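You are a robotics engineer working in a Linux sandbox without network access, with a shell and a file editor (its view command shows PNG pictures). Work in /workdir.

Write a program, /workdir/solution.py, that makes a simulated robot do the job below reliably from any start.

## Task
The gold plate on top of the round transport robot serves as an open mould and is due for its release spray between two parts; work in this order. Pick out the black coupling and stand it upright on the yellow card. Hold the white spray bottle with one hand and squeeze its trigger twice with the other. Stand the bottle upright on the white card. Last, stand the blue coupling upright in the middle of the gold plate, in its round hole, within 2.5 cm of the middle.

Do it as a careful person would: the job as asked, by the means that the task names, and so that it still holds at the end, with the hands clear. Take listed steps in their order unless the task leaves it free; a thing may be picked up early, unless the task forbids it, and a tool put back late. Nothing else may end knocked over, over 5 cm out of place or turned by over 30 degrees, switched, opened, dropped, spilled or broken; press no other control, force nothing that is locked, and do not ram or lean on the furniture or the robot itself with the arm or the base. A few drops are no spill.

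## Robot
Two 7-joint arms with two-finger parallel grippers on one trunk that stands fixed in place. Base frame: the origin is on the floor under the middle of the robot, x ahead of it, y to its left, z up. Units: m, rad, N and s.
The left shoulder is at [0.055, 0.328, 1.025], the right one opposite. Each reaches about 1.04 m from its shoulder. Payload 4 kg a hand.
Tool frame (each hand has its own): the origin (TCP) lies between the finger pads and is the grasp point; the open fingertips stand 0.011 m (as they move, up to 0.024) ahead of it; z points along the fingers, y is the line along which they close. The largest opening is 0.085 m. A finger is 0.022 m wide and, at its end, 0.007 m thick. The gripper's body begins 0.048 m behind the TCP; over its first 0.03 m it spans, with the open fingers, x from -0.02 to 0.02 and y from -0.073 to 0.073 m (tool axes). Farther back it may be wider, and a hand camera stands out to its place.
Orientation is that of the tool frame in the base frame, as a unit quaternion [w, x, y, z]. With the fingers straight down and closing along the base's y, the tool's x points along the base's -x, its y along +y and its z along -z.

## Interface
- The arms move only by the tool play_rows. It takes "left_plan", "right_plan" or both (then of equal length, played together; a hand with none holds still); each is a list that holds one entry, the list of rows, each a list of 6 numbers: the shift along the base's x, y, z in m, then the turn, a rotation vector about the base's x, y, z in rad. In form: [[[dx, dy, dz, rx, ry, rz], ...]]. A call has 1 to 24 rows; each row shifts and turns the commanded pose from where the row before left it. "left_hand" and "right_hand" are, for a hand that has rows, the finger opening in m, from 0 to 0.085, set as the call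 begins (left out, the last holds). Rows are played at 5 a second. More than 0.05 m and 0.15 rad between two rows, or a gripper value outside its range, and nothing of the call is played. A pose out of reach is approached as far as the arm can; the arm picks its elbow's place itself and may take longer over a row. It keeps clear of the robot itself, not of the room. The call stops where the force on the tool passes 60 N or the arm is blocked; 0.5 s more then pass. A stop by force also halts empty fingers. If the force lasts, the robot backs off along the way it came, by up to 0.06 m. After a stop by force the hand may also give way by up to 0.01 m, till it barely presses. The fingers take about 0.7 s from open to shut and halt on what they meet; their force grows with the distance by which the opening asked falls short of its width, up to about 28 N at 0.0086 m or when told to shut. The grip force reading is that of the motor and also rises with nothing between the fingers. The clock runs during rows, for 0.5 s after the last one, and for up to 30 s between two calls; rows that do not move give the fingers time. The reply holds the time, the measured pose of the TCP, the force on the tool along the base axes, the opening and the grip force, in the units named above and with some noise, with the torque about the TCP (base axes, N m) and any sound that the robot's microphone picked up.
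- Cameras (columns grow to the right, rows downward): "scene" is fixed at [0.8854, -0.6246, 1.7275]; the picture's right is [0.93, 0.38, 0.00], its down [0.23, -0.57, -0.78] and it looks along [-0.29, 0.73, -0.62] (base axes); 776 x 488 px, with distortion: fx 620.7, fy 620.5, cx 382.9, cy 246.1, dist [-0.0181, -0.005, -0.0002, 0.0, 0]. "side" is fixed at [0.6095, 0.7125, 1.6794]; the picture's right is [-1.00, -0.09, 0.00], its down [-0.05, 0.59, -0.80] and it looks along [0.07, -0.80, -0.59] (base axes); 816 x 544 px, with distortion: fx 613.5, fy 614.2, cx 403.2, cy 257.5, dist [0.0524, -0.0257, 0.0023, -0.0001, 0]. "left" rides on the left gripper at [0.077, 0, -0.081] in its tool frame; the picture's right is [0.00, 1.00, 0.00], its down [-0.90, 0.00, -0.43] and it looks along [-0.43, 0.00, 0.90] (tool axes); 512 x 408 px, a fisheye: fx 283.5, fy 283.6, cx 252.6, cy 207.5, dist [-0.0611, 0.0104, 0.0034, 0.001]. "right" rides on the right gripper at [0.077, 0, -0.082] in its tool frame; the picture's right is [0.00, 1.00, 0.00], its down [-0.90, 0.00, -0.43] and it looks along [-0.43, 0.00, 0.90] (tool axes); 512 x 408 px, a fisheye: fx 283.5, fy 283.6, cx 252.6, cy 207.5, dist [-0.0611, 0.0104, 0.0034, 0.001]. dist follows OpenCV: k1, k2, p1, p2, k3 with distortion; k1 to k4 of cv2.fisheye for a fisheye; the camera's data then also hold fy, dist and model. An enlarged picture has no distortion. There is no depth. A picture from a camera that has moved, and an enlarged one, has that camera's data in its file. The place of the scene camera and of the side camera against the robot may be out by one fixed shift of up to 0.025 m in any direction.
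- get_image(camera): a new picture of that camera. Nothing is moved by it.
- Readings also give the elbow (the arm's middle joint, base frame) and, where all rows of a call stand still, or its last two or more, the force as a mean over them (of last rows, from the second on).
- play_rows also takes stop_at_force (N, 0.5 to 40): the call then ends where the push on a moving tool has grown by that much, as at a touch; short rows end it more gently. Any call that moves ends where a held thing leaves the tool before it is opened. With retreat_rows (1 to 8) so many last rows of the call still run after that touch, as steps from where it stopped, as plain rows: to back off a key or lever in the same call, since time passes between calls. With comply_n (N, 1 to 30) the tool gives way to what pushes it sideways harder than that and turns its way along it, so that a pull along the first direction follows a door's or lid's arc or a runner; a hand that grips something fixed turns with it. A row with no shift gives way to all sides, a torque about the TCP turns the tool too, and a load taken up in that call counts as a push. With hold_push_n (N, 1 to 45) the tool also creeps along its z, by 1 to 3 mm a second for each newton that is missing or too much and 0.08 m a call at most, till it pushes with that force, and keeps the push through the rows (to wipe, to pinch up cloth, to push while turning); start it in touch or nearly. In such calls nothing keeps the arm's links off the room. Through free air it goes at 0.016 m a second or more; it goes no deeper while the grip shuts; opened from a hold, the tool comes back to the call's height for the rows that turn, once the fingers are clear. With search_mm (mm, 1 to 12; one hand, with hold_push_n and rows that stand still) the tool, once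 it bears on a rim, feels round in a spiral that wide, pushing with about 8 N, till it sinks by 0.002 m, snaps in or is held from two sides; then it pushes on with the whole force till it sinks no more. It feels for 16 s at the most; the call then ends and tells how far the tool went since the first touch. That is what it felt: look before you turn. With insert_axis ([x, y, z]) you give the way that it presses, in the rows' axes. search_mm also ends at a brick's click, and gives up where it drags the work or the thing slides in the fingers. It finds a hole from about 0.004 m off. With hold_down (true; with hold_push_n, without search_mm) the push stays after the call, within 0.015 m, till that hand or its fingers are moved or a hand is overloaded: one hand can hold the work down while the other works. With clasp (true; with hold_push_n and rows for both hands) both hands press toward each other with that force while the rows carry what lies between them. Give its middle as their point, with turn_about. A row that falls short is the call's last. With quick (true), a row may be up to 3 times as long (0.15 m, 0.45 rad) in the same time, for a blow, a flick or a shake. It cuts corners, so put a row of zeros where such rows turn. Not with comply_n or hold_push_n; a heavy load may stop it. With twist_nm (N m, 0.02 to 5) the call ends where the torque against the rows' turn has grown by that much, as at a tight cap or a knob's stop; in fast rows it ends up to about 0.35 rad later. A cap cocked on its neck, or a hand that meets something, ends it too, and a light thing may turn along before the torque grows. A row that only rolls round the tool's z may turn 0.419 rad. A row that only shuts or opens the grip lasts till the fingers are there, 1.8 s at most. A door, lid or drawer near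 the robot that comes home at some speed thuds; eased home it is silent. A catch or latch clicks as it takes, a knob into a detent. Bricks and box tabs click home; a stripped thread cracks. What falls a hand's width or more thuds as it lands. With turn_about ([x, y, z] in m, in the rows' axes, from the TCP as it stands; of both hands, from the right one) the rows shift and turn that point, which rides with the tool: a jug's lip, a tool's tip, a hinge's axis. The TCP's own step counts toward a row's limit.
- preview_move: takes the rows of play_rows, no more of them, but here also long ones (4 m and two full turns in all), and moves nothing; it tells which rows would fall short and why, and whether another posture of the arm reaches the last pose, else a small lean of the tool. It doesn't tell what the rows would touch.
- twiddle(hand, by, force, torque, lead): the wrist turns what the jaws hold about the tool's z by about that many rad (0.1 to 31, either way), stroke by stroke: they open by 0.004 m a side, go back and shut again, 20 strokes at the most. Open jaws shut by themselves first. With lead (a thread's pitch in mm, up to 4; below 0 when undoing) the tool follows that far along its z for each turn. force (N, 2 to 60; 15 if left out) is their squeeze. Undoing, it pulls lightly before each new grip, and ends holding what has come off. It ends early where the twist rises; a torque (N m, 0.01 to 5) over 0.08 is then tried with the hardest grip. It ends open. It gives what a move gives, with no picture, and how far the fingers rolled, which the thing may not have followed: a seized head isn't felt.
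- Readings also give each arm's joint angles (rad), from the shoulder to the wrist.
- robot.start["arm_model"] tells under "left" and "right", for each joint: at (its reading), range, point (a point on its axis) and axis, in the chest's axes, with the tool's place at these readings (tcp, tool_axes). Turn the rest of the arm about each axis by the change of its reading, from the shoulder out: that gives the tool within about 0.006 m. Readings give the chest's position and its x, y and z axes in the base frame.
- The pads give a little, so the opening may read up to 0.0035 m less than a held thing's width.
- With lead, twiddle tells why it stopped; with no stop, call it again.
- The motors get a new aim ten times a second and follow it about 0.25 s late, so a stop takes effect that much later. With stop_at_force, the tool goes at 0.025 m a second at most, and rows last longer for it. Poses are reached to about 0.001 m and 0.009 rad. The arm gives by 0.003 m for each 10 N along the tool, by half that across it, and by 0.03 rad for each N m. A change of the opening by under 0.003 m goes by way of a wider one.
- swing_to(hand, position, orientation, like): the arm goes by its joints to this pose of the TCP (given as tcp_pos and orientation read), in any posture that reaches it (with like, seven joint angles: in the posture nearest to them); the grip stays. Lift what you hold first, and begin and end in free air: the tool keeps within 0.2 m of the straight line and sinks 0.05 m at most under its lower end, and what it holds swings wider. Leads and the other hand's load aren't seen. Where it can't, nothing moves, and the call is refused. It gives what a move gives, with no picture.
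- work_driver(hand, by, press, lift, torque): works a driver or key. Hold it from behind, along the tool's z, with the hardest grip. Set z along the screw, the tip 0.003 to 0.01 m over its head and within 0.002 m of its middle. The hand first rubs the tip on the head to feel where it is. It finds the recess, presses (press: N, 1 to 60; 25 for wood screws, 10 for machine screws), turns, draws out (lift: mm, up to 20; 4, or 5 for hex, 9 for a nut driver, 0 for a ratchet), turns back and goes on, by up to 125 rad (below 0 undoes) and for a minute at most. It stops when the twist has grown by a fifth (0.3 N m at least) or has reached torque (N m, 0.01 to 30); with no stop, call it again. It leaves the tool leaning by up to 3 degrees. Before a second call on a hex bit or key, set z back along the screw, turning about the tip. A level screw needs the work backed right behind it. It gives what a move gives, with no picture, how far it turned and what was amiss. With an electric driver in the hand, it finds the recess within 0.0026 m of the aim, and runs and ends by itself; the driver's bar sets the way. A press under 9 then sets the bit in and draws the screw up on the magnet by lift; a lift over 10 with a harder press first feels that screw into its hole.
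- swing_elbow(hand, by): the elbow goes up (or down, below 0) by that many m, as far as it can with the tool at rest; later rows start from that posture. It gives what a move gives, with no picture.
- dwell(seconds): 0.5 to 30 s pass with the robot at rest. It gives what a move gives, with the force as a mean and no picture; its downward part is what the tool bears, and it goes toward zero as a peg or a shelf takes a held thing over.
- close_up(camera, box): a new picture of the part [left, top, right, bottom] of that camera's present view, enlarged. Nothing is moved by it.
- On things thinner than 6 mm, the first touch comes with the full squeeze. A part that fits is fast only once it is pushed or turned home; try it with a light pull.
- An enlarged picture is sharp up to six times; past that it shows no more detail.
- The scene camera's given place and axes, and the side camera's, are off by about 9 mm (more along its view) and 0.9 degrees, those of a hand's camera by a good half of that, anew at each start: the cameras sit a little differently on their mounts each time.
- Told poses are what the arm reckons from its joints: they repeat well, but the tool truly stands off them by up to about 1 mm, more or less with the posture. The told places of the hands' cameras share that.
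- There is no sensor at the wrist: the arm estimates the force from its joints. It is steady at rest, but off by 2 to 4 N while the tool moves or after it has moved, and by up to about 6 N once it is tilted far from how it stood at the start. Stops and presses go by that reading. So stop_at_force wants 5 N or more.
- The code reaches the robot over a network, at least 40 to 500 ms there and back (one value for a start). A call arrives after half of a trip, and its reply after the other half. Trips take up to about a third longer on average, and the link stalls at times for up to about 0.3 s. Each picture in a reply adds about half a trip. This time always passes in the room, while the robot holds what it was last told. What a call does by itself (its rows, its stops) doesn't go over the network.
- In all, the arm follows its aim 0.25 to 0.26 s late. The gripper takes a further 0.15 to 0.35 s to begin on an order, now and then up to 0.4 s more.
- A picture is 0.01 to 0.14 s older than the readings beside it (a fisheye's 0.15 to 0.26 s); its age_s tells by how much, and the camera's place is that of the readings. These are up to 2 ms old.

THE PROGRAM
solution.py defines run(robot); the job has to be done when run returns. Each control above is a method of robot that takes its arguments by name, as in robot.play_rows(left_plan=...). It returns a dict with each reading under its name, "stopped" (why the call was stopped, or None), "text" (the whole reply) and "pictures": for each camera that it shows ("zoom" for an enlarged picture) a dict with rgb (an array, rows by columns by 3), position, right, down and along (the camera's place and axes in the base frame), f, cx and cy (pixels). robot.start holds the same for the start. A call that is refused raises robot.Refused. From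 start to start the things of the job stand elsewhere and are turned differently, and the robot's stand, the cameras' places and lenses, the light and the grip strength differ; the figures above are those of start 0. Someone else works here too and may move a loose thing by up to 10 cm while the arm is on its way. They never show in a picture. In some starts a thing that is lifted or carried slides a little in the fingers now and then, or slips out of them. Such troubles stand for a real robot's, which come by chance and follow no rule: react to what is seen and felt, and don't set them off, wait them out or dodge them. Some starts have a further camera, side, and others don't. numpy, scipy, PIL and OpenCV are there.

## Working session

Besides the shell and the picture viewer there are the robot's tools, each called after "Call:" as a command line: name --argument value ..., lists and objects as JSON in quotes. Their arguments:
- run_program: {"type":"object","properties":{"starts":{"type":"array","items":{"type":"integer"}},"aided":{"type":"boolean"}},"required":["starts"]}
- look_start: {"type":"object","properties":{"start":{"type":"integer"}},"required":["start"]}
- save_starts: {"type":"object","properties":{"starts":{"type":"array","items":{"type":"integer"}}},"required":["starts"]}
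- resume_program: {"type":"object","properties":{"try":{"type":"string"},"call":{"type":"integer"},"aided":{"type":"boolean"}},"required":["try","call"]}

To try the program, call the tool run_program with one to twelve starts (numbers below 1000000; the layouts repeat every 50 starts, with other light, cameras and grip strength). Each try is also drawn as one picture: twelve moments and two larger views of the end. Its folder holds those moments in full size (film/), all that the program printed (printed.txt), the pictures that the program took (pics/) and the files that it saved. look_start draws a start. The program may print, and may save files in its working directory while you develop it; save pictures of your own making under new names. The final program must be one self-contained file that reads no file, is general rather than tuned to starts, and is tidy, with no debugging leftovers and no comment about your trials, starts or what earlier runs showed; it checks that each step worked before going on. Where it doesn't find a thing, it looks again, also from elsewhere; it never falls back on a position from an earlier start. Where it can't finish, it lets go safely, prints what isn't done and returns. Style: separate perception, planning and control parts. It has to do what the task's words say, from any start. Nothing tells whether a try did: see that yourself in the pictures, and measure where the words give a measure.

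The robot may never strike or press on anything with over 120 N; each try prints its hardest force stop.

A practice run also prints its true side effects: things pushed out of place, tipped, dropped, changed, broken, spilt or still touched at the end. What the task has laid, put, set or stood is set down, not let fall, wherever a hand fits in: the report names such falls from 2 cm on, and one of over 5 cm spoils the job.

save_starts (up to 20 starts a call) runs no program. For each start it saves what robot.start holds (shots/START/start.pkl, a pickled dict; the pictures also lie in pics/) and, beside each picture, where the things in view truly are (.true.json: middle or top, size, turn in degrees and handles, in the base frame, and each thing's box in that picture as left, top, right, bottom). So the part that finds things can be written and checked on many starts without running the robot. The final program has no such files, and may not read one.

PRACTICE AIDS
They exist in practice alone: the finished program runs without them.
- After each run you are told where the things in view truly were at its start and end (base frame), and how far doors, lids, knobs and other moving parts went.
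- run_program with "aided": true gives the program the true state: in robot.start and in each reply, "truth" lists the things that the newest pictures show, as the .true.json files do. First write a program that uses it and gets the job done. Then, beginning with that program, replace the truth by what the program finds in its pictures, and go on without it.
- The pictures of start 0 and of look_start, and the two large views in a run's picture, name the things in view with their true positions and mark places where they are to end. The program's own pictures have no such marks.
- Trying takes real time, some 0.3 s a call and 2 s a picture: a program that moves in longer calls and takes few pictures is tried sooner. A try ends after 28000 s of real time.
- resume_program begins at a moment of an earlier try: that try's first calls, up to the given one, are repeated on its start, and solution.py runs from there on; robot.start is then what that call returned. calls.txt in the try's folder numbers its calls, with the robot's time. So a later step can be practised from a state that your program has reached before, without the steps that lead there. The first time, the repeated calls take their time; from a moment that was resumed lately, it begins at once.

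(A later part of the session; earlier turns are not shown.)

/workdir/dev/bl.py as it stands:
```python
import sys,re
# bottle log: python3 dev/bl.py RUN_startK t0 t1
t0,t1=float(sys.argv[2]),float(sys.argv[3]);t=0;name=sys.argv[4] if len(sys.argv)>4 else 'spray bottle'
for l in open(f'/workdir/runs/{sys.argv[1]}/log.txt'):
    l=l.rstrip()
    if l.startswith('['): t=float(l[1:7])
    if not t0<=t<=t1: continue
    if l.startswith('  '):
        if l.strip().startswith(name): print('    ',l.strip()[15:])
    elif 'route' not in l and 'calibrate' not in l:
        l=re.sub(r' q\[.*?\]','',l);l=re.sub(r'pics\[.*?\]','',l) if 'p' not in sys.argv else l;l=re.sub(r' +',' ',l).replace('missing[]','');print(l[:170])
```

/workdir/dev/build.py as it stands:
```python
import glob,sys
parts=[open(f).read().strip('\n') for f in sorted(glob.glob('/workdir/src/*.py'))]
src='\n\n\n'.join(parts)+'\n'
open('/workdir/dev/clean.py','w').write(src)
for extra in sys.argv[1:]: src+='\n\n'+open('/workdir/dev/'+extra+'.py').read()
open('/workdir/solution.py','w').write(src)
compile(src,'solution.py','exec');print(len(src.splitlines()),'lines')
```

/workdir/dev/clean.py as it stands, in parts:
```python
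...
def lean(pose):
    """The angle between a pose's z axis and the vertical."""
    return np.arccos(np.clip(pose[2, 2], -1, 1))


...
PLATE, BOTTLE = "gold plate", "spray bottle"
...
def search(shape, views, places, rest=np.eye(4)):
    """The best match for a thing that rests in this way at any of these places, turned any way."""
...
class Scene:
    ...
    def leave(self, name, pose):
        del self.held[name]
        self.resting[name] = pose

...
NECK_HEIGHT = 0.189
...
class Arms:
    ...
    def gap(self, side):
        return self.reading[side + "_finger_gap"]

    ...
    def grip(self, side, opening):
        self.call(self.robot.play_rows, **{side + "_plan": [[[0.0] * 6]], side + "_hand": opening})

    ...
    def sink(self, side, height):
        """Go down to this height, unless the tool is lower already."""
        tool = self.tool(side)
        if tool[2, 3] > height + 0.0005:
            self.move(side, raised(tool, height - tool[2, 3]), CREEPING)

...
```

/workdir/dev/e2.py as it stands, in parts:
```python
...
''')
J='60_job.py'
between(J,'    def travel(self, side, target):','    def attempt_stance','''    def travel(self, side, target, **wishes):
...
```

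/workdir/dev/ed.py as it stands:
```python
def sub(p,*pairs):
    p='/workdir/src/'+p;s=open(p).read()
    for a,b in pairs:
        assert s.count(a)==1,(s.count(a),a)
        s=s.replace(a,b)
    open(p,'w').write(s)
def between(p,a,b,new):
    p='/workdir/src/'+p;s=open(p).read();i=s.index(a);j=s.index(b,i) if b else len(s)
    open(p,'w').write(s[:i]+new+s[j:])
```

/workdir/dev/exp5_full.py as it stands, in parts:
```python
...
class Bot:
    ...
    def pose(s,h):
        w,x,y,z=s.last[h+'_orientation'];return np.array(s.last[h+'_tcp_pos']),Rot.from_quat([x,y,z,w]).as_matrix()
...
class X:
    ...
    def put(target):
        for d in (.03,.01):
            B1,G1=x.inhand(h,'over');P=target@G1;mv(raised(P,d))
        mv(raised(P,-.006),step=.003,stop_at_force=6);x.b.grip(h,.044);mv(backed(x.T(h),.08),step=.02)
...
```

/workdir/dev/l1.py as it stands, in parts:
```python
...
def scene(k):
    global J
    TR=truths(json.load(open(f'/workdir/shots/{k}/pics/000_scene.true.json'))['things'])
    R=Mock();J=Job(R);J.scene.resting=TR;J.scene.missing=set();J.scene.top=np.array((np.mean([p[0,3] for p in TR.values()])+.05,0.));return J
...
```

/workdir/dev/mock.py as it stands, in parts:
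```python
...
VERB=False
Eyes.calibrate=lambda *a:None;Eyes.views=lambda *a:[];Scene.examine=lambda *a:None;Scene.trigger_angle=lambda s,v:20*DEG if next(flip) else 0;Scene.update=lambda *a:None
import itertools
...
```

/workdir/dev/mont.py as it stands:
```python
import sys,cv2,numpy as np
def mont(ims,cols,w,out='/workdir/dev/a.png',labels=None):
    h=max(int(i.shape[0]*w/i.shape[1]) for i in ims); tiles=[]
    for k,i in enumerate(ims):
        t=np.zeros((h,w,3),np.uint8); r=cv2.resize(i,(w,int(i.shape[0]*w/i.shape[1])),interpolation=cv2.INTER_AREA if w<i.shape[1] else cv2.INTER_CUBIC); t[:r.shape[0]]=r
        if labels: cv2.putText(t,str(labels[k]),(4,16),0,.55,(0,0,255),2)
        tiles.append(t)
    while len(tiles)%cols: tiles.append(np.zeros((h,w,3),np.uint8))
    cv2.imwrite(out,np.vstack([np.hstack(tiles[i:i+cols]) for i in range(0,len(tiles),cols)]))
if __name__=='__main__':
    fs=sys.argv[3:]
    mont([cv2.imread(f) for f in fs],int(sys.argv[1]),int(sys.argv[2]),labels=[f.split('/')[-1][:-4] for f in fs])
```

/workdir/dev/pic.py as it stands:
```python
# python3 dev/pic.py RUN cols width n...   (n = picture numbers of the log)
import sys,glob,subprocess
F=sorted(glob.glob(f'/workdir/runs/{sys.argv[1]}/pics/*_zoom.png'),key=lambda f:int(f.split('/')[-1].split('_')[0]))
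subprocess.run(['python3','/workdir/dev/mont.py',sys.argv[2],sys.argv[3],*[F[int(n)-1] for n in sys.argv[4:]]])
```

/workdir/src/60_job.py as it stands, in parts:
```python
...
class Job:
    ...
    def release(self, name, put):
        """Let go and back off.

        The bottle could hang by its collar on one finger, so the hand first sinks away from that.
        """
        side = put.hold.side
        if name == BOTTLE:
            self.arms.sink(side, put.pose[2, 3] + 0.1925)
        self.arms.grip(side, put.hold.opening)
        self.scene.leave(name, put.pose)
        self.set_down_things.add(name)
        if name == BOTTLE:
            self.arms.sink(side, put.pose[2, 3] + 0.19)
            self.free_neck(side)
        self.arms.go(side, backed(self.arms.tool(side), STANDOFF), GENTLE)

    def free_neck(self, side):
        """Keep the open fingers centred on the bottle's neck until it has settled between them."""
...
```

Call:
run_program --starts '[12,15,16,17,18,19,20,21]' --aided true

```text
start 12: the program ran to its end; ended at 297 s after 151 calls; force stops 0; side effects: none; picture: runs/030_start12/film.png
truly, at the start (base frame, m): black coupling middle [0.732, 0.144, 1.075], turned -45.0 degrees; index card middle [0.478, 0.069, 1.041], turned 93.0 degrees; spray bottle middle [0.873, -0.05, 1.175], turned -173.0 degrees; spray bottle trigger middle [0.909, -0.045, 1.265], turned to -0.0 degrees (shut 0.0, open 20.0); index card middle [0.527, -0.136, 1.041], turned 114.0 degrees; blue coupling middle [0.571, 0.241, 1.067], turned 34.0 degrees; large tool plate middle [0.728, 0.152, 1.07], turned -65.0 degrees; load booking button middle [0.681, 0.417, 0.835], slid to -0.0 (shut 0.0, open 0.004)
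truly, at the end (base frame, m): black coupling middle [0.478, 0.07, 1.07], turned -52.0 degrees; index card middle [0.478, 0.069, 1.041], turned 93.0 degrees; spray bottle middle [0.532, -0.137, 1.177], turned 134.0 degrees; spray bottle trigger middle [0.557, -0.163, 1.267], turned to -0.0 degrees (shut 0.0, open 20.0); index card middle [0.527, -0.136, 1.041], turned 114.0 degrees; blue coupling middle [0.732, 0.143, 1.075], turned 59.0 degrees; large tool plate middle [0.728, 0.152, 1.07], turned -65.0 degrees
truly, parts that move: spray bottle trigger turns from 0 (shut) to 20 (open) degrees: -0 at the start, -0 to 20 on the way, -0 at the end; load booking button slides from 0 (shut) to 4 (open) mm: -0 at the start, -0 to -0 on the way, -0 at the end; transport robot power switch turns from 0 (shut) to 90 (open) degrees: 90 at the start, 90 to 90 on the way, 90 at the end
undone [] regrasps 0 clicks 2 pics 59 cpu33

start 15: the program ran to its end; ended at 258 s after 147 calls; force stops 0; side effects: none; picture: runs/030_start15/film.png
truly, at the start (base frame, m): black coupling middle [0.728, -0.001, 1.075], turned -45.0 degrees; index card middle [0.528, 0.076, 1.041], turned 45.0 degrees; spray bottle middle [0.725, -0.305, 1.175], turned 156.0 degrees; spray bottle trigger middle [0.758, -0.32, 1.265], turned to -0.0 degrees (shut 0.0, open 20.0); index card middle [0.535, -0.11, 1.041], turned -76.0 degrees; blue coupling middle [0.817, 0.189, 1.067], turned -111.0 degrees; large tool plate middle [0.724, 0.007, 1.07], turned -65.0 degrees
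truly, at the end (base frame, m): black coupling middle [0.529, 0.075, 1.07], turned -41.0 degrees; index card middle [0.528, 0.076, 1.041], turned 45.0 degrees; spray bottle middle [0.535, -0.117, 1.177], turned -138.0 degrees; spray bottle trigger middle [0.562, -0.092, 1.267], turned to -0.0 degrees (shut 0.0, open 20.0); index card middle [0.535, -0.11, 1.041], turned -76.0 degrees; blue coupling middle [0.728, -0.002, 1.075], turned -106.0 degrees; large tool plate middle [0.724, 0.007, 1.07], turned -65.0 degrees
truly, parts that move: spray bottle trigger turns from 0 (shut) to 20 (open) degrees: -0 at the start, -0 to 20 on the way, -0 at the end; load booking button slides from 0 (shut) to 4 (open) mm: -0 at the start, -0 to -0 on the way, -0 at the end; transport robot power switch turns from 0 (shut) to 90 (open) degrees: 90 at the start, 90 to 90 on the way, 90 at the end; transport robot stop button slides from 0 (shut) to 8 (open) mm: 0 at the start, 0 to 0 on the way, 0 at the end
undone [] regrasps 0 clicks 2 pics 59 cpu36

start 16: the program ran to its end; ended at 314 s after 191 calls; force stops 0; side effects: none; picture: runs/030_start16/film.png
truly, at the start (base frame, m): black coupling middle [0.791, 0.124, 1.075], turned -45.0 degrees; index card middle [0.577, 0.264, 1.041], turned 107.0 degrees; spray bottle middle [0.815, -0.188, 1.175], turned -50.0 degrees; spray bottle trigger middle [0.792, -0.16, 1.265], turned to -0.0 degrees (shut 0.0, open 20.0); index card middle [0.482, 0.058, 1.041], turned 140.0 degrees; blue coupling middle [0.584, 0.119, 1.067], turned 51.0 degrees; large tool plate middle [0.787, 0.132, 1.07], turned -65.0 degrees
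truly, at the end (base frame, m): black coupling middle [0.578, 0.265, 1.07], turned -48.0 degrees; index card middle [0.577, 0.264, 1.041], turned 107.0 degrees; spray bottle middle [0.484, 0.057, 1.177], turned 168.0 degrees; spray bottle trigger middle [0.52, 0.05, 1.267], turned to -0.0 degrees (shut 0.0, open 20.0); index card middle [0.482, 0.058, 1.041], turned 140.0 degrees; blue coupling middle [0.792, 0.125, 1.075], turned 106.0 degrees; large tool plate middle [0.787, 0.132, 1.07], turned -65.0 degrees
truly, parts that move: spray bottle trigger turns from 0 (shut) to 20 (open) degrees: -0 at the start, -0 to 18.8 on the way, -0 at the end; transport robot stop button slides from 0 (shut) to 8 (open) mm: 0 at the start, 0 to 0 on the way, 0 at the end
undone [] regrasps 0 clicks 2 pics 73 cpu41

start 17: the program ran to its end; ended at 373 s after 242 calls; force stops 0; side effects: none; picture: runs/030_start17/film.png
truly, at the start (base frame, m): black coupling middle [0.737, 0.148, 1.075], turned -45.0 degrees; index card middle [0.466, 0.146, 1.041], turned -48.0 degrees; spray bottle middle [0.757, -0.244, 1.175], turned -44.0 degrees; spray bottle trigger middle [0.731, -0.218, 1.265], turned to -0.0 degrees (shut 0.0, open 20.0); index card middle [0.546, 0.024, 1.041], turned -103.0 degrees; blue coupling middle [0.675, 0.345, 1.067], turned 106.0 degrees; large tool plate middle [0.733, 0.157, 1.07], turned -65.0 degrees
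truly, at the end (base frame, m): black coupling middle [0.467, 0.147, 1.07], turned -53.0 degrees; index card middle [0.466, 0.146, 1.041], turned -49.0 degrees; spray bottle middle [0.539, 0.023, 1.177], turned -125.0 degrees; spray bottle trigger middle [0.56, 0.053, 1.267], turned to -0.0 degrees (shut 0.0, open 20.0); index card middle [0.546, 0.024, 1.041], turned -103.0 degrees; blue coupling middle [0.736, 0.147, 1.075], turned 120.0 degrees; large tool plate middle [0.733, 0.157, 1.07], turned -65.0 degrees
truly, parts that move: spray bottle trigger turns from 0 (shut) to 20 (open) degrees: -0 at the start, -0 to 20 on the way, -0 at the end; transport robot power switch turns from 0 (shut) to 90 (open) degrees: 90 at the start, 90 to 90 on the way, 90 at the end; transport robot stop button slides from 0 (shut) to 8 (open) mm: 0 at the start, 0 to 0 on the way, 0 at the end
Setback: the spray bottle does not stand as it should on the white card.
undone [] regrasps 0 clicks 2 pics 101 cpu52

start 18: the program ran to its end; ended at 274 s after 155 calls; force stops 0; side effects: none; picture: runs/030_start18/film.png
truly, at the start (base frame, m): black coupling middle [0.707, 0.066, 1.075], turned -45.0 degrees; index card middle [0.507, 0.144, 1.041], turned 45.0 degrees; spray bottle middle [0.782, -0.299, 1.175], turned 156.0 degrees; spray bottle trigger middle [0.815, -0.315, 1.265], turned to -0.0 degrees (shut 0.0, open 20.0); index card middle [0.494, -0.087, 1.041], turned -1.0 degrees; blue coupling middle [0.725, 0.285, 1.067], turned -41.0 degrees; large tool plate middle [0.703, 0.075, 1.07], turned -65.0 degrees
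truly, at the end (base frame, m): black coupling middle [0.508, 0.144, 1.07], turned -49.0 degrees; index card middle [0.507, 0.144, 1.041], turned 45.0 degrees; spray bottle middle [0.495, -0.093, 1.177], turned -164.0 degrees; spray bottle trigger middle [0.53, -0.083, 1.267], turned to -0.0 degrees (shut 0.0, open 20.0); index card middle [0.494, -0.087, 1.041], turned -1.0 degrees; blue coupling middle [0.707, 0.064, 1.075], turned -38.0 degrees; large tool plate middle [0.703, 0.075, 1.07], turned -65.0 degrees
truly, parts that move: spray bottle trigger turns from 0 (shut) to 20 (open) degrees: -0 at the start, -0 to 20 on the way, -0 at the end; transport robot power switch turns from 0 (shut) to 90 (open) degrees: 90 at the start, 90 to 90 on the way, 90 at the end; transport robot stop button slides from 0 (shut) to 8 (open) mm: 0 at the start, 0 to 0 on the way, 0 at the end; load booking button slides from 0 (shut) to 4 (open) mm: -0 at the start, -0 to -0 on the way, -0 at the end
undone [] regrasps 0 clicks 2 pics 62 cpu31

start 19: the program ran to its end; ended at 258 s after 160 calls; force stops 0; side effects: none; picture: runs/030_start19/film.png
truly, at the start (base frame, m): black coupling middle [0.718, 0.129, 1.075], turned -45.0 degrees; index card middle [0.518, 0.206, 1.041], turned 45.0 degrees; spray bottle middle [0.625, -0.155, 1.175], turned -153.0 degrees; spray bottle trigger middle [0.658, -0.139, 1.265], turned to -0.0 degrees (shut 0.0, open 20.0); index card middle [0.47, -0.053, 1.041], turned -71.0 degrees; blue coupling middle [0.816, 0.27, 1.067], turned -102.0 degrees; large tool plate middle [0.714, 0.138, 1.07], turned -65.0 degrees
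truly, at the end (base frame, m): black coupling middle [0.517, 0.207, 1.07], turned -50.0 degrees; index card middle [0.518, 0.206, 1.041], turned 45.0 degrees; spray bottle middle [0.47, -0.06, 1.177], turned -134.0 degrees; spray bottle trigger middle [0.496, -0.034, 1.267], turned to -0.0 degrees (shut 0.0, open 20.0); index card middle [0.47, -0.053, 1.041], turned -71.0 degrees; blue coupling middle [0.716, 0.132, 1.075], turned -68.0 degrees; large tool plate middle [0.714, 0.138, 1.07], turned -65.0 degrees
truly, parts that move: spray bottle trigger turns from 0 (shut) to 20 (open) degrees: -0 at the start, -0 to 18 on the way, -0 at the end; transport robot power switch turns from 0 (shut) to 90 (open) degrees: 90 at the start, 90 to 90 on the way, 90 at the end; transport robot stop button slides from 0 (shut) to 8 (open) mm: 0 at the start, 0 to 0 on the way, 0 at the end
Setback: the blue coupling slipped out of the fingers.
undone [] regrasps 0 clicks 2 pics 64 cpu41

start 20: the program ran to its end; ended at 377 s after 184 calls; force stops 0; side effects: none; picture: runs/030_start20/film.png
truly, at the start (base frame, m): black coupling middle [0.673, 0.1, 1.075], turned -45.0 degrees; index card middle [0.473, 0.177, 1.041], turned 45.0 degrees; spray bottle middle [0.789, -0.292, 1.175], turned 28.0 degrees; spray bottle trigger middle [0.757, -0.309, 1.265], turned to -0.0 degrees (shut 0.0, open 20.0); index card middle [0.508, -0.007, 1.041], turned -54.0 degrees; blue coupling middle [0.6, 0.276, 1.067], turned -45.0 degrees; large tool plate middle [0.669, 0.109, 1.07], turned -65.0 degrees
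truly, at the end (base frame, m): black coupling middle [0.473, 0.181, 1.07], turned -50.0 degrees; index card middle [0.473, 0.177, 1.041], turned 45.0 degrees; spray bottle middle [0.507, -0.009, 1.177], turned -155.0 degrees; spray bottle trigger middle [0.54, 0.007, 1.267], turned to -0.0 degrees (shut 0.0, open 20.0); index card middle [0.507, -0.007, 1.041], turned -54.0 degrees; blue coupling middle [0.672, 0.102, 1.075], turned -11.0 degrees; large tool plate middle [0.669, 0.109, 1.07], turned -65.0 degrees
truly, parts that move: spray bottle trigger turns from 0 (shut) to 20 (open) degrees: -0 at the start, -0 to 20 on the way, -0 at the end; transport robot power switch turns from 0 (shut) to 90 (open) degrees: 90 at the start, 90 to 90 on the way, 90 at the end; transport robot stop button slides from 0 (shut) to 8 (open) mm: 0 at the start, 0 to 0 on the way, 0 at the end
undone [] regrasps 0 clicks 2 pics 70 cpu44

start 21: the program ran to its end; ended at 279 s after 189 calls; force stops 0; side effects: none; picture: runs/030_start21/film.png
truly, at the start (base frame, m): black coupling middle [0.616, 0.005, 1.075], turned 0.0 degrees; index card middle [0.42, -0.082, 1.041], turned 90.0 degrees; spray bottle middle [0.843, -0.15, 1.175], turned -105.0 degrees; spray bottle trigger middle [0.852, -0.114, 1.265], turned to -0.0 degrees (shut 0.0, open 20.0); index card middle [0.464, -0.208, 1.041], turned 173.0 degrees; blue coupling middle [0.486, 0.21, 1.067], turned 153.0 degrees; large tool plate middle [0.607, 0.008, 1.07], turned -20.0 degrees; load booking button middle [0.387, 0.276, 0.835], slid to -0.0 (shut 0.0, open 0.004); transport robot power switch middle [0.438, 0.327, 0.835], turned to 90.0 degrees (shut 0.0, open 90.0)
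truly, at the end (base frame, m): black coupling middle [0.422, -0.085, 1.07], turned 3.0 degrees; index card middle [0.42, -0.082, 1.041], turned 90.0 degrees; spray bottle middle [0.44, -0.207, 1.177], turned -160.0 degrees; spray bottle trigger middle [0.475, -0.195, 1.267], turned to -0.0 degrees (shut 0.0, open 20.0); index card middle [0.464, -0.208, 1.041], turned 173.0 degrees; blue coupling middle [0.618, 0.002, 1.075], turned 110.0 degrees; large tool plate middle [0.607, 0.008, 1.07], turned -20.0 degrees
truly, parts that move: spray bottle trigger turns from 0 (shut) to 20 (open) degrees: -0 at the start, -0 to 18 on the way, -0 at the end; load booking button slides from 0 (shut) to 4 (open) mm: -0 at the start, -0 to -0 on the way, -0 at the end; transport robot power switch turns from 0 (shut) to 90 (open) degrees: 90 at the start, 90 to 90 on the way, 90 at the end; transport robot stop button slides from 0 (shut) to 8 (open) mm: 0 at the start, 0 to 0 on the way, 0 at the end
undone [] regrasps 0 clicks 2 pics 74 cpu45
```

```bash
cd /workdir && sed -i 's/20\*DEG if next(flip)/21*DEG if next(flip)/' dev/mock.py; grep -n SETBACK runs/030_start17/log.txt; T=$(grep SETBACK runs/030_start17/log.txt | head -1 | cut -c2-7); python3 dev/bl.py 030_start17 $(python3 -c "print($T-42,$T+8)") | grep -v " sw " | cut -c1-190; grep "white card  " runs/030_start17/log.txt | awk '{print $3,$4,$5,$6,$7,$8,$NF}' | uniq | tail -12 | head -8; echo; grep "lower\|pick spray" runs/030_start21/log.txt | cut -c1-200
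```

```text
238:[ 279.2] !! SETBACK in place the spray bottle does not stand as it should on the white card
[ 241.2] at right [ 0.439 -0.22 1.265] gap0.0299 f21.6 F[2.8, -2.4, -14.1]
[ 246.5] look#24 1.2s 
     H [0.546 0.02  1.067] a0.70 seen88 e-1,-2,+2 r-1,+1,+3 lean1/3 trig-0.0 true [h44 d7 z198 dip7 roll-6] est [h42 d10 z196 dip6 roll-6]
[ 249.5] at right [0.548 0.008 1.262] gap0.0299 f21.9 F[3.1, -1.0, -12.4]
[ 252.3] lower 2.4 [0.547 0.008 1.24 ] gap0.0299 f22.1 F[2.7, -0.7, -7.2] stop:stopped in row 11 (right hand): the force on the tool changed by as much as was asked; the 
[ 253.6] sink [0.546 0.008 1.239] gap0.0299 f21.4 F[1.9, -2.3, 0.0]
[ 255.9] grip right 0.07 [0.546 0.007 1.238] gap0.0709 f0.0 F[3.3, -1.3, -11.6]
[ 257.1] sink [0.547 0.008 1.227] gap0.0713 f0.2 F[4.1, -2.1, -4.9]
[ 258.3] look#25 1.1s 
       [5.300e-01 1.000e-03 1.042e+00] a0.59 seen79 e+0,-1,-0 r-4,+1,+2 lean0/4 trig-0.0
[ 261.1] at right [0.539 0.007 1.228] gap0.0709 f0.4 F[4.0, -0.2, -6.8]
[ 262.2] look#26 1.0s 
       [ 5.200e-01 -1.000e-03  1.042e+00] a0.66 seen78 e-1,-0,+0 r-2,+3,+3 lean0/2 trig-0.0
[ 265.0] at right [0.532 0.006 1.229] gap0.0709 f0.0 F[4.5, 0.2, -5.0]
[ 266.2] look#27 1.0s 
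       [0.512 0.003 1.042] a0.75 seen78 e-2,+1,+1 r+0,+3,+2 lean0/0 trig-0.0
[ 268.9] at right [0.523 0.004 1.23 ] gap0.0709 f0.1 F[4.2, -1.7, -5.3]
[ 270.0] look#28 0.8s 
       [0.502 0.006 1.042] a0.76 seen78 e-2,+2,+1 r+3,+4,+3 lean0/3 trig-0.0
[ 272.5] at right [0.515 0.003 1.23 ] gap0.0709 f0.1 F[3.2, -1.7, -4.1]
[ 274.6] at right [ 0.528 -0.075 1.238] gap0.0709 f0.0 F[4.2, -0.3, -5.0]
[ 279.2] look#29 2.2s 
       [0.492 0.006 1.042] a0.24 seen64 e-3,+1,+2 r+6,+5,+10 lean0/6 trig-0.0
[ 279.2] !! SETBACK in place the spray bottle does not stand as it should on the white card
[ 283.7] look#30 1.1s 
       [0.492 0.006 1.042] a0.19 seen33 e-3,+1,+2 r+6,+5,+10 lean0/6 trig-0.0
[ 283.7] pick spray bottle right [0.492 0. 1.235] h82 dip-0 x1.0 grip[ -6. -2. 193.] c0.8 | park - 0.3s
[ 286.6] grip right 0.07 [ 0.35 -0.34 1.429] gap0.0709 f0.0 F[2.6, -0.8, -0.8]
[0.546 0.022 1.04 ] a0.60 seen27 e+0,-2,-0
[0.546 0.022 1.04 ] a0.64 seen30 e+0,-2,-0
[0.546 0.022 1.04 ] a0.55 seen39 e+1,-2,-0
[0.546 0.022 1.04 ] a0.08 seen52 e+1,-2,-0
[0.546 0.022 1.04 ] a0.04 seen44 e+1,-2,-0
[0.546 0.022 1.04 ] a0.24 seen24 e+1,-2,-0
[0.546 0.022 1.04 ] a-0.27 seen26 e+0,-2,-0
[0.546 0.022 1.04 ] a0.10 seen9 e+0,-2,-0

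[  50.0] lower 2.8 [ 0.421 -0.085  1.096] gap0.0288 f36.5 F[0.6, -2.5, 3.1] q[ 0.3 -0.1 -0.   2.  -0.5  0.7  0.8] stop:stopped in row 10 (right hand): the force on the tool changed by as much as was a
[  56.9] pick spray bottle right [ 0.832 -0.161  1.233] h38 dip-0 x1.0 grip[-11.   8. 193.] c0.5 | park right [ 0.82  -0.145  1.233] h-23 dip-0 x1.0 grip[-11.   8. 193.] c4.9 0.2s
[  71.9] pick spray bottle right [ 0.83  -0.16   1.233] h34 dip-0 x1.0 grip[-11.   8. 193.] c0.2 | park right [ 0.82  -0.145  1.233] h-23 dip-0 x1.0 grip[-11.   8. 193.] c4.5 0.2s
[  98.2] lower 1.0 [ 0.818 -0.144  1.233] gap0.0301 f36.8 F[0.6, -3.3, 0.6] q[ 0.6  0.7  0.   1.2 -1.3 -1.   1.1] stop:stopped in row 11 (right hand): the force on the tool changed by as much as was a
[ 117.1] pick spray bottle right [ 0.825 -0.163  1.233] h57 dip-0 x1.0 grip[-11.  -8. 193.] c1.0 | park - 0.1s
[ 133.8] pick spray bottle right [ 0.824 -0.162  1.233] h60 dip-0 x1.0 grip[-11.  -8. 193.] c0.8 | park - 0.2s
[ 218.0] lower 2.6 [ 0.459 -0.224  1.241] gap0.0295 f37.4 F[2.0, -2.2, -1.8] q[-1.4  0.4 -1.1  2.   1.8 -1.3 -1. ] stop:stopped in row 10 (right hand): the force on the tool changed by as much as was 
[ 271.4] lower 0.3 [0.617 0.003 1.099] gap0.0291 f37.0 F[0.6, 2.7, -0.9] q[ 0.2  0.6 -0.   1.2 -0.8  1.2  1.4] stop:stopped in row 18 (left hand): the force on the tool changed by as much as was asked
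```

View /workdir/runs/030_start21/film.png

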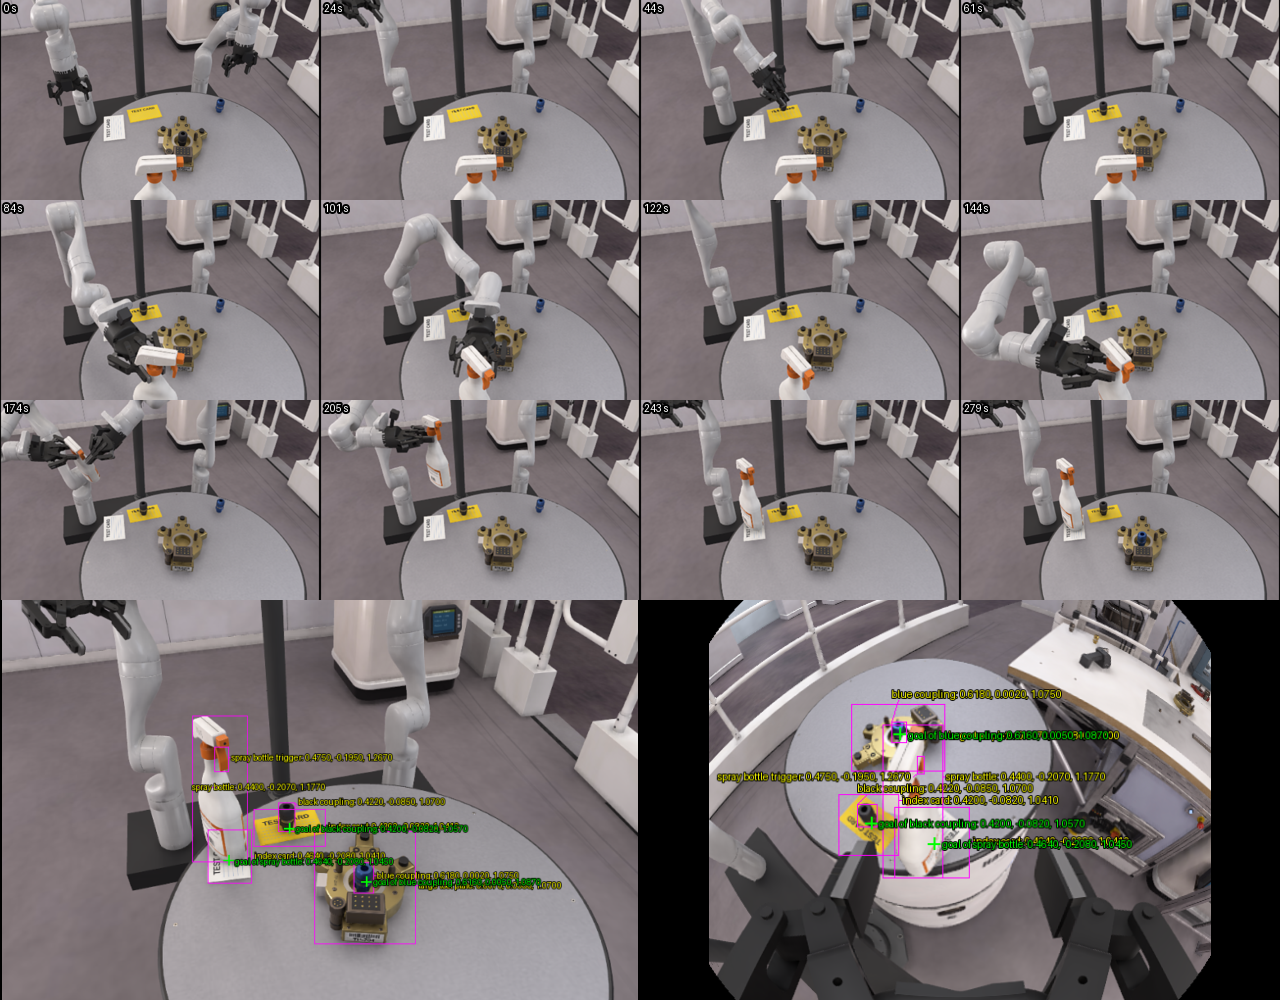

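```bash
cd /workdir && python3 dev/bl.py 030_start17 283 345 | grep -v " sw \|pick" | cut -c1-150; echo; python3 dev/bl.py 030_start21 208 245 | grep -v " sw \|pick" | cut -c1-150
```

```text
[ 283.7] look#30 1.1s 
       [0.492 0.006 1.042] a0.19 seen33 e-3,+1,+2 r+6,+5,+10 lean0/6 trig-0.0
[ 286.6] grip right 0.07 [ 0.35 -0.34 1.429] gap0.0709 f0.0 F[2.6, -0.8, -0.8]
[ 292.2] look#31 0.8s 
       [0.491 0.006 1.042] a0.64 seen63 e-5,+2,+2 r+5,+5,+2 lean0/6 trig-0.0
[ 299.5] at right [4.890e-01 1.000e-03 1.234e+00] gap0.0709 f0.0 F[2.8, 0.5, -5.6]
[ 301.2] grip right 0.0 [ 0.49 -0. 1.234] gap0.0313 f21.7 F[4.3, -0.6, -5.0]
[ 302.4] at right [0.489 0. 1.258] gap0.0299 f22.0 F[2.2, 0.3, -13.7]
[ 305.9] look#32 1.2s 
     H [0.565 0.025 1.067] a0.74 seen63 e-2,-1,+3 r-1,+1,+2 lean5/3 trig-0.0 true [h23 d13 z195 dip3 roll-4] est [h21 d15 z192 dip1 roll-5]
[ 312.3] lower 2.1 [0.544 0.012 1.236] gap0.0299 f21.8 F[3.1, -0.6, -9.6] stop:stopped in row 12 (right hand): the force on the tool changed by as muc
[ 313.2] sink [0.544 0.013 1.237] gap0.0299 f21.8 F[2.8, -2.5, -6.1]
[ 316.0] grip right 0.07 [0.544 0.012 1.236] gap0.0706 f0.0 F[3.6, -0.8, -6.6]
[ 317.1] sink [0.544 0.013 1.229] gap0.0706 f0.2 F[1.9, -1.4, -6.1]
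[ 318.2] look#33 0.9s 
       [0.537 0.018 1.042] a0.70 seen56 e-4,-1,+2 r-0,+3,+2 lean0/0 trig-0.0
[ 322.8] at right [ 0.528 -0.065 1.23 ] gap0.0706 f0.1 F[3.4, -1.1, -4.3]
[ 328.2] look#34 2.4s 
       [0.538 0.017 1.042] a0.29 seen56 e-4,-2,+2 r-0,+3,+0 lean0/0 trig-0.0
[ 334.1] grip left 0.043 [0.35 0.34 1.43] gap0.0428 f0.1 F[-0.3, 1.5, -1.3]
[ 338.3] look#35 1.7s missing['spray bottle']
       [0.538 0.017 1.042] a-0.45 seen20 e-4,-2,+2 r-0,+3,+0 lean0/0 trig-0.0
[ 338.3] examine blue coupling [0.675 0.344 1.04 ] axis[0. 0. 1.] 0.6s
[ 343.0] at left [0.626 0.362 1.152] gap0.0428 f0.0 F[-0.2, 1.9, -1.9]

[ 212.6] look#20 1.4s 
     H [ 0.467 -0.203  1.068] a0.77 seen82 e-2,-2,+2 r-1,+1,+2 lean3/3 trig-0.0 true [h45 d8 z199 dip2 roll-2] est [h43 d11 z197 dip1 roll-2]
[ 218.0] lower 2.6 [ 0.459 -0.224 1.241] gap0.0295 f37.4 F[2.0, -2.2, -1.8] stop:stopped in row 10 (right hand): the force on the tool changed by as m
[ 219.1] sink [ 0.458 -0.224 1.241] gap0.0295 f37.3 F[-1.4, -4.4, 18.0]
[ 221.3] grip right 0.07 [ 0.458 -0.225 1.24 ] gap0.0707 f0.1 F[1.6, -2.2, -2.9]
[ 222.4] sink [ 0.458 -0.223 1.226] gap0.0713 f0.8 F[-0.5, -2.6, 7.0]
[ 223.5] look#21 1.0s 
       [ 0.443 -0.214  1.042] a0.71 seen73 e-1,+0,-0 r-2,+2,-2 lean0/2 trig-0.0
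[ 225.5] at right [ 0.451 -0.22 1.226] gap0.0707 f0.0 F[2.2, -3.7, 5.1]
[ 226.6] look#22 0.8s 
       [ 0.438 -0.207  1.042] a0.73 seen71 e-2,+1,+1 r-0,+3,+1 lean0/0 trig-0.0
[ 228.5] at right [ 0.444 -0.217 1.226] gap0.0707 f0.0 F[2.0, -3.9, 5.3]
[ 229.6] look#23 0.6s 
       [ 0.438 -0.207  1.042] a0.72 seen73 e-2,+1,+1 r-0,+3,+1 lean0/0 trig-0.0
[ 232.4] at right [ 0.411 -0.29 1.228] gap0.0707 f0.1 F[1.0, -3.5, 4.8]
[ 238.0] look#24 1.1s 
       [ 0.438 -0.209  1.042] a0.43 seen56 e-3,-1,+1 r-0,+3,-0 lean0/0 trig-0.0
[ 242.6] grip left 0.043 [0.35 0.34 1.43] gap0.0431 f0.0 F[-0.3, 2.0, 0.7]
```

```bash
cd /workdir && cat > dev/rel.py <<'EOF'
import sys,re,glob,os
# every release of the bottle: grip, forces, later positions and leans
for d in sys.argv[1:]:
  for dd in sorted(glob.glob(f'/workdir/runs/{d}*')):
    lines=open(dd+'/log.txt').read().split('\n');last='';i=0
    for i,l in enumerate(lines):
        if 'spray bottle   H' in l: last=l
        if 'lower' in l and any('sink' in x for x in lines[i+1:i+4]):
            out=[];p0=[float(x) for x in re.search(r'H \[(.*?)\]',last).group(1).split()]
            for x in lines[i:i+90]:
                if 'pick ' in x: break
                m=re.search(r'(lower|sink|grip).*?\[.*? (\S+) *\] gap.*F\[.*, (\S+)\] q',x)
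                if m: out.append(f"{m[1][0]}{float(m[2])*1e3-1040:.0f}/{float(m[3]):.0f}N")
                if 'spray bottle    ' in x:
                    p=[float(v) for v in re.search(r'\[(.*?)\]',x).group(1).split()];t=re.search(r'lean\d+/(\d+)',x)
                    out.append(f"({(p[0]-p0[0])*1e3:.0f},{(p[1]-p0[1])*1e3:.0f})t{t[1] if t else '?'}")
            g=re.search(r'lean(\S+).*true (\[.*?\])',last)
            print(os.path.basename(dd)[:3],os.path.basename(dd)[9:],g and g[1],g and g[2],*out)
EOF
python3 dev/rel.py 027 030
```

```text
027 22 2/0 [h-40 d8 z195 dip2 roll2] l193/-5N s193/-4N g192/-1N s189/-1N (-13,10)t0 (-13,10)t0
027 22 2/2 [h45 d8 z199 dip2 roll-2] l200/-3N s200/10N g200/2N s186/1N (-1,-16)t0 (1,-19)t0
027 23 6/6 [h-45 d11 z199 dip2 roll3] l200/-2N s200/4N g199/-2N s187/0N (-13,21)t0 (-14,20)t0
027 3 1/2 [h43 d12 z199 dip2 roll-2] l200/-5N s200/8N g200/-2N s185/-0N (0,-7)t0 (0,-7)t0
030 12 3/3 [h45 d8 z199 dip2 roll-3] l199/-7N s199/3N g199/-1N s187/2N (6,-6)t0 (5,-5)t0
030 15 0/1 [h40 d10 z196 dip5 roll-5] l197/-8N s197/-1N g197/-4N s188/-4N (-4,-5)t0 (-4,-6)t0
030 16 1/0 [h-74 d18 z190 dip1 roll3] l190/-1N s190/-1N g190/3N s190/3N (-13,6)t0 (-13,6)t0 (-16,7)t0
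030 16 0/1 [h42 d9 z198 dip8 roll-5] l198/-3N s198/3N g197/0N s189/0N (-2,-1)t0 (-4,1)t0
030 17 3/1 [h-77 d15 z192 dip1 roll4] l191/-3N s191/-3N g190/0N s190/0N (-21,1)t0 (-22,5)t0 (-22,5)t0
030 17 1/3 [h44 d7 z198 dip7 roll-6] l200/-7N s199/0N g198/-12N s187/-5N (-16,-19)t4 (-26,-21)t2 (-34,-17)t0 (-44,-14)t3 (-54,-14)t6 (-54,-14)t6
030 17 5/3 [h23 d13 z195 dip3 roll-4] l196/-10N s197/-6N g196/-7N s189/-6N (-28,-7)t0 (-27,-8)t0
030 18 0/2 [h40 d9 z197 dip8 roll-4] l198/-5N s198/1N g198/-2N s187/1N (-4,-6)t0 (-5,-4)t0
030 19 1/2 [h42 d10 z197 dip6 roll-5] l199/-5N s198/4N g199/-0N s186/1N (0,-14)t0 (0,-14)t0
030 20 1/1 [h180 d24 z195 dip-3 roll0] l193/-1N s194/0N g192/2N s189/3N (-1,-7)t0 (-1,-8)t0
030 20 0/1 [h45 d10 z200 dip2 roll-2] l201/-3N s200/8N g200/4N s185/5N (-4,0)t0 (-4,1)t0
030 21 1/1 [h-41 d8 z195 dip3 roll2] l193/1N s193/0N g193/4N s189/4N (-5,5)t0 (-4,2)t0
030 21 3/3 [h45 d8 z199 dip2 roll-2] l201/-2N s201/18N g200/-3N s186/7N (-24,-11)t2 (-29,-4)t0 (-29,-4)t0 (-29,-6)t0
```

```bash
cd /workdir && grep "look#2[4-9] \|look#3[015] " runs/030_start17/log.txt | cut -c1-60; N=$(grep "look#2[4579] \|look#31 " runs/030_start17/log.txt | sed 's/.*pics\[\([^]]*\)\].*/\1/' | tr -d ','); echo $N; python3 dev/pic.py 030_start17 6 300 $N
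```

```text
[ 246.5] look#24 pics[58, 59, 60] 1.2s missing[]
[ 258.3] look#25 pics[61, 62, 63] 1.1s missing[]
[ 262.2] look#26 pics[64, 65, 66] 1.0s missing[]
[ 266.2] look#27 pics[67, 68, 69] 1.0s missing[]
[ 270.0] look#28 pics[70, 71, 72] 0.8s missing[]
[ 279.2] look#29 pics[73, 74, 75, 76] 2.2s missing[]
[ 283.7] look#30 pics[77, 78] 1.1s missing[]
[ 292.2] look#31 pics[79, 80, 81] 0.8s missing[]
[ 338.3] look#35 pics[92, 93, 94] 1.7s missing['spray bottle
58 59 60 61 62 63 67 68 69 73 74 75 76 79 80 81
```

View /workdir/dev/a.png

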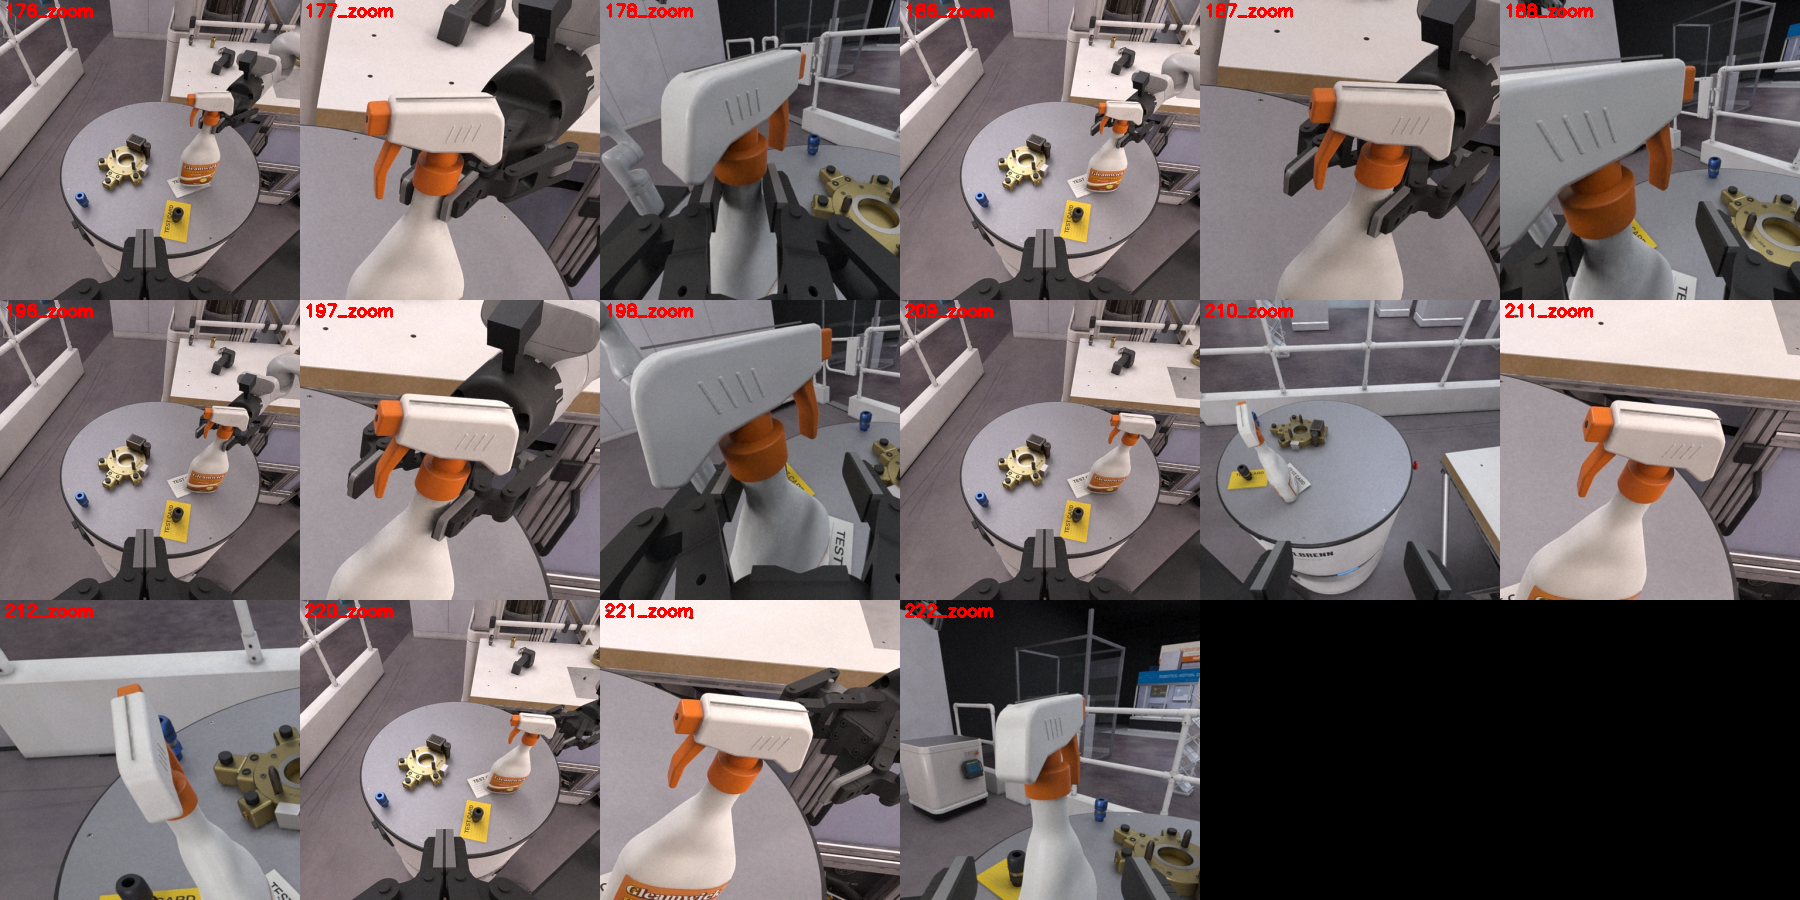

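```bash
cd /workdir && cat > dev/e3.py <<'EOF'
from ed import *
sub('60_job.py',('''        The bottle could hang by its collar on one finger, so the hand first sinks away from that.
        """
        side = put.hold.side
        if name == BOTTLE:
            self.arms.sink(side, put.pose[2, 3] + 0.1925)
        self.arms.grip(side, put.hold.opening)
        self.scene.leave(name, put.pose)
        self.set_down_things.add(name)
        if name == BOTTLE:
            self.arms.sink(side, put.pose[2, 3] + 0.19)
            self.free_neck(side)
''','''        An opening finger could drag the bottle along by its collar, so the grip is only loosened
        until the hand has sunk away from that.
        """
        side = put.hold.side
        self.scene.leave(name, put.pose)
        self.set_down_things.add(name)
        if name == BOTTLE:
            self.arms.grip(side, 0.035)
            self.arms.sink(side, put.pose[2, 3] + NECK_HEIGHT)
        self.arms.grip(side, put.hold.opening)
        if name == BOTTLE:
            self.free_neck(side)
'''))
EOF
PYTHONPATH=dev python3 dev/e3.py && python3 dev/build.py && python3 dev/looks.py 030_start17 spray 34 35
```

```text
2029 lines
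34 [0.538 0.017 1.042] (np.float64(0.0018178533303554703), np.float64(0.28961212308840734), np.float64(0.005592232065072461)) {'left': array([163., 153., 158.]), 'right': array([123., 124., 131.])}
35 [0.538 0.017 1.042] (np.float64(-0.0007792399705646832), np.float64(-0.45273870619513573), np.float64(0.0019949897472353924)) {'left': array([162., 153., 157.]), 'right': array([116., 116., 123.])}
```

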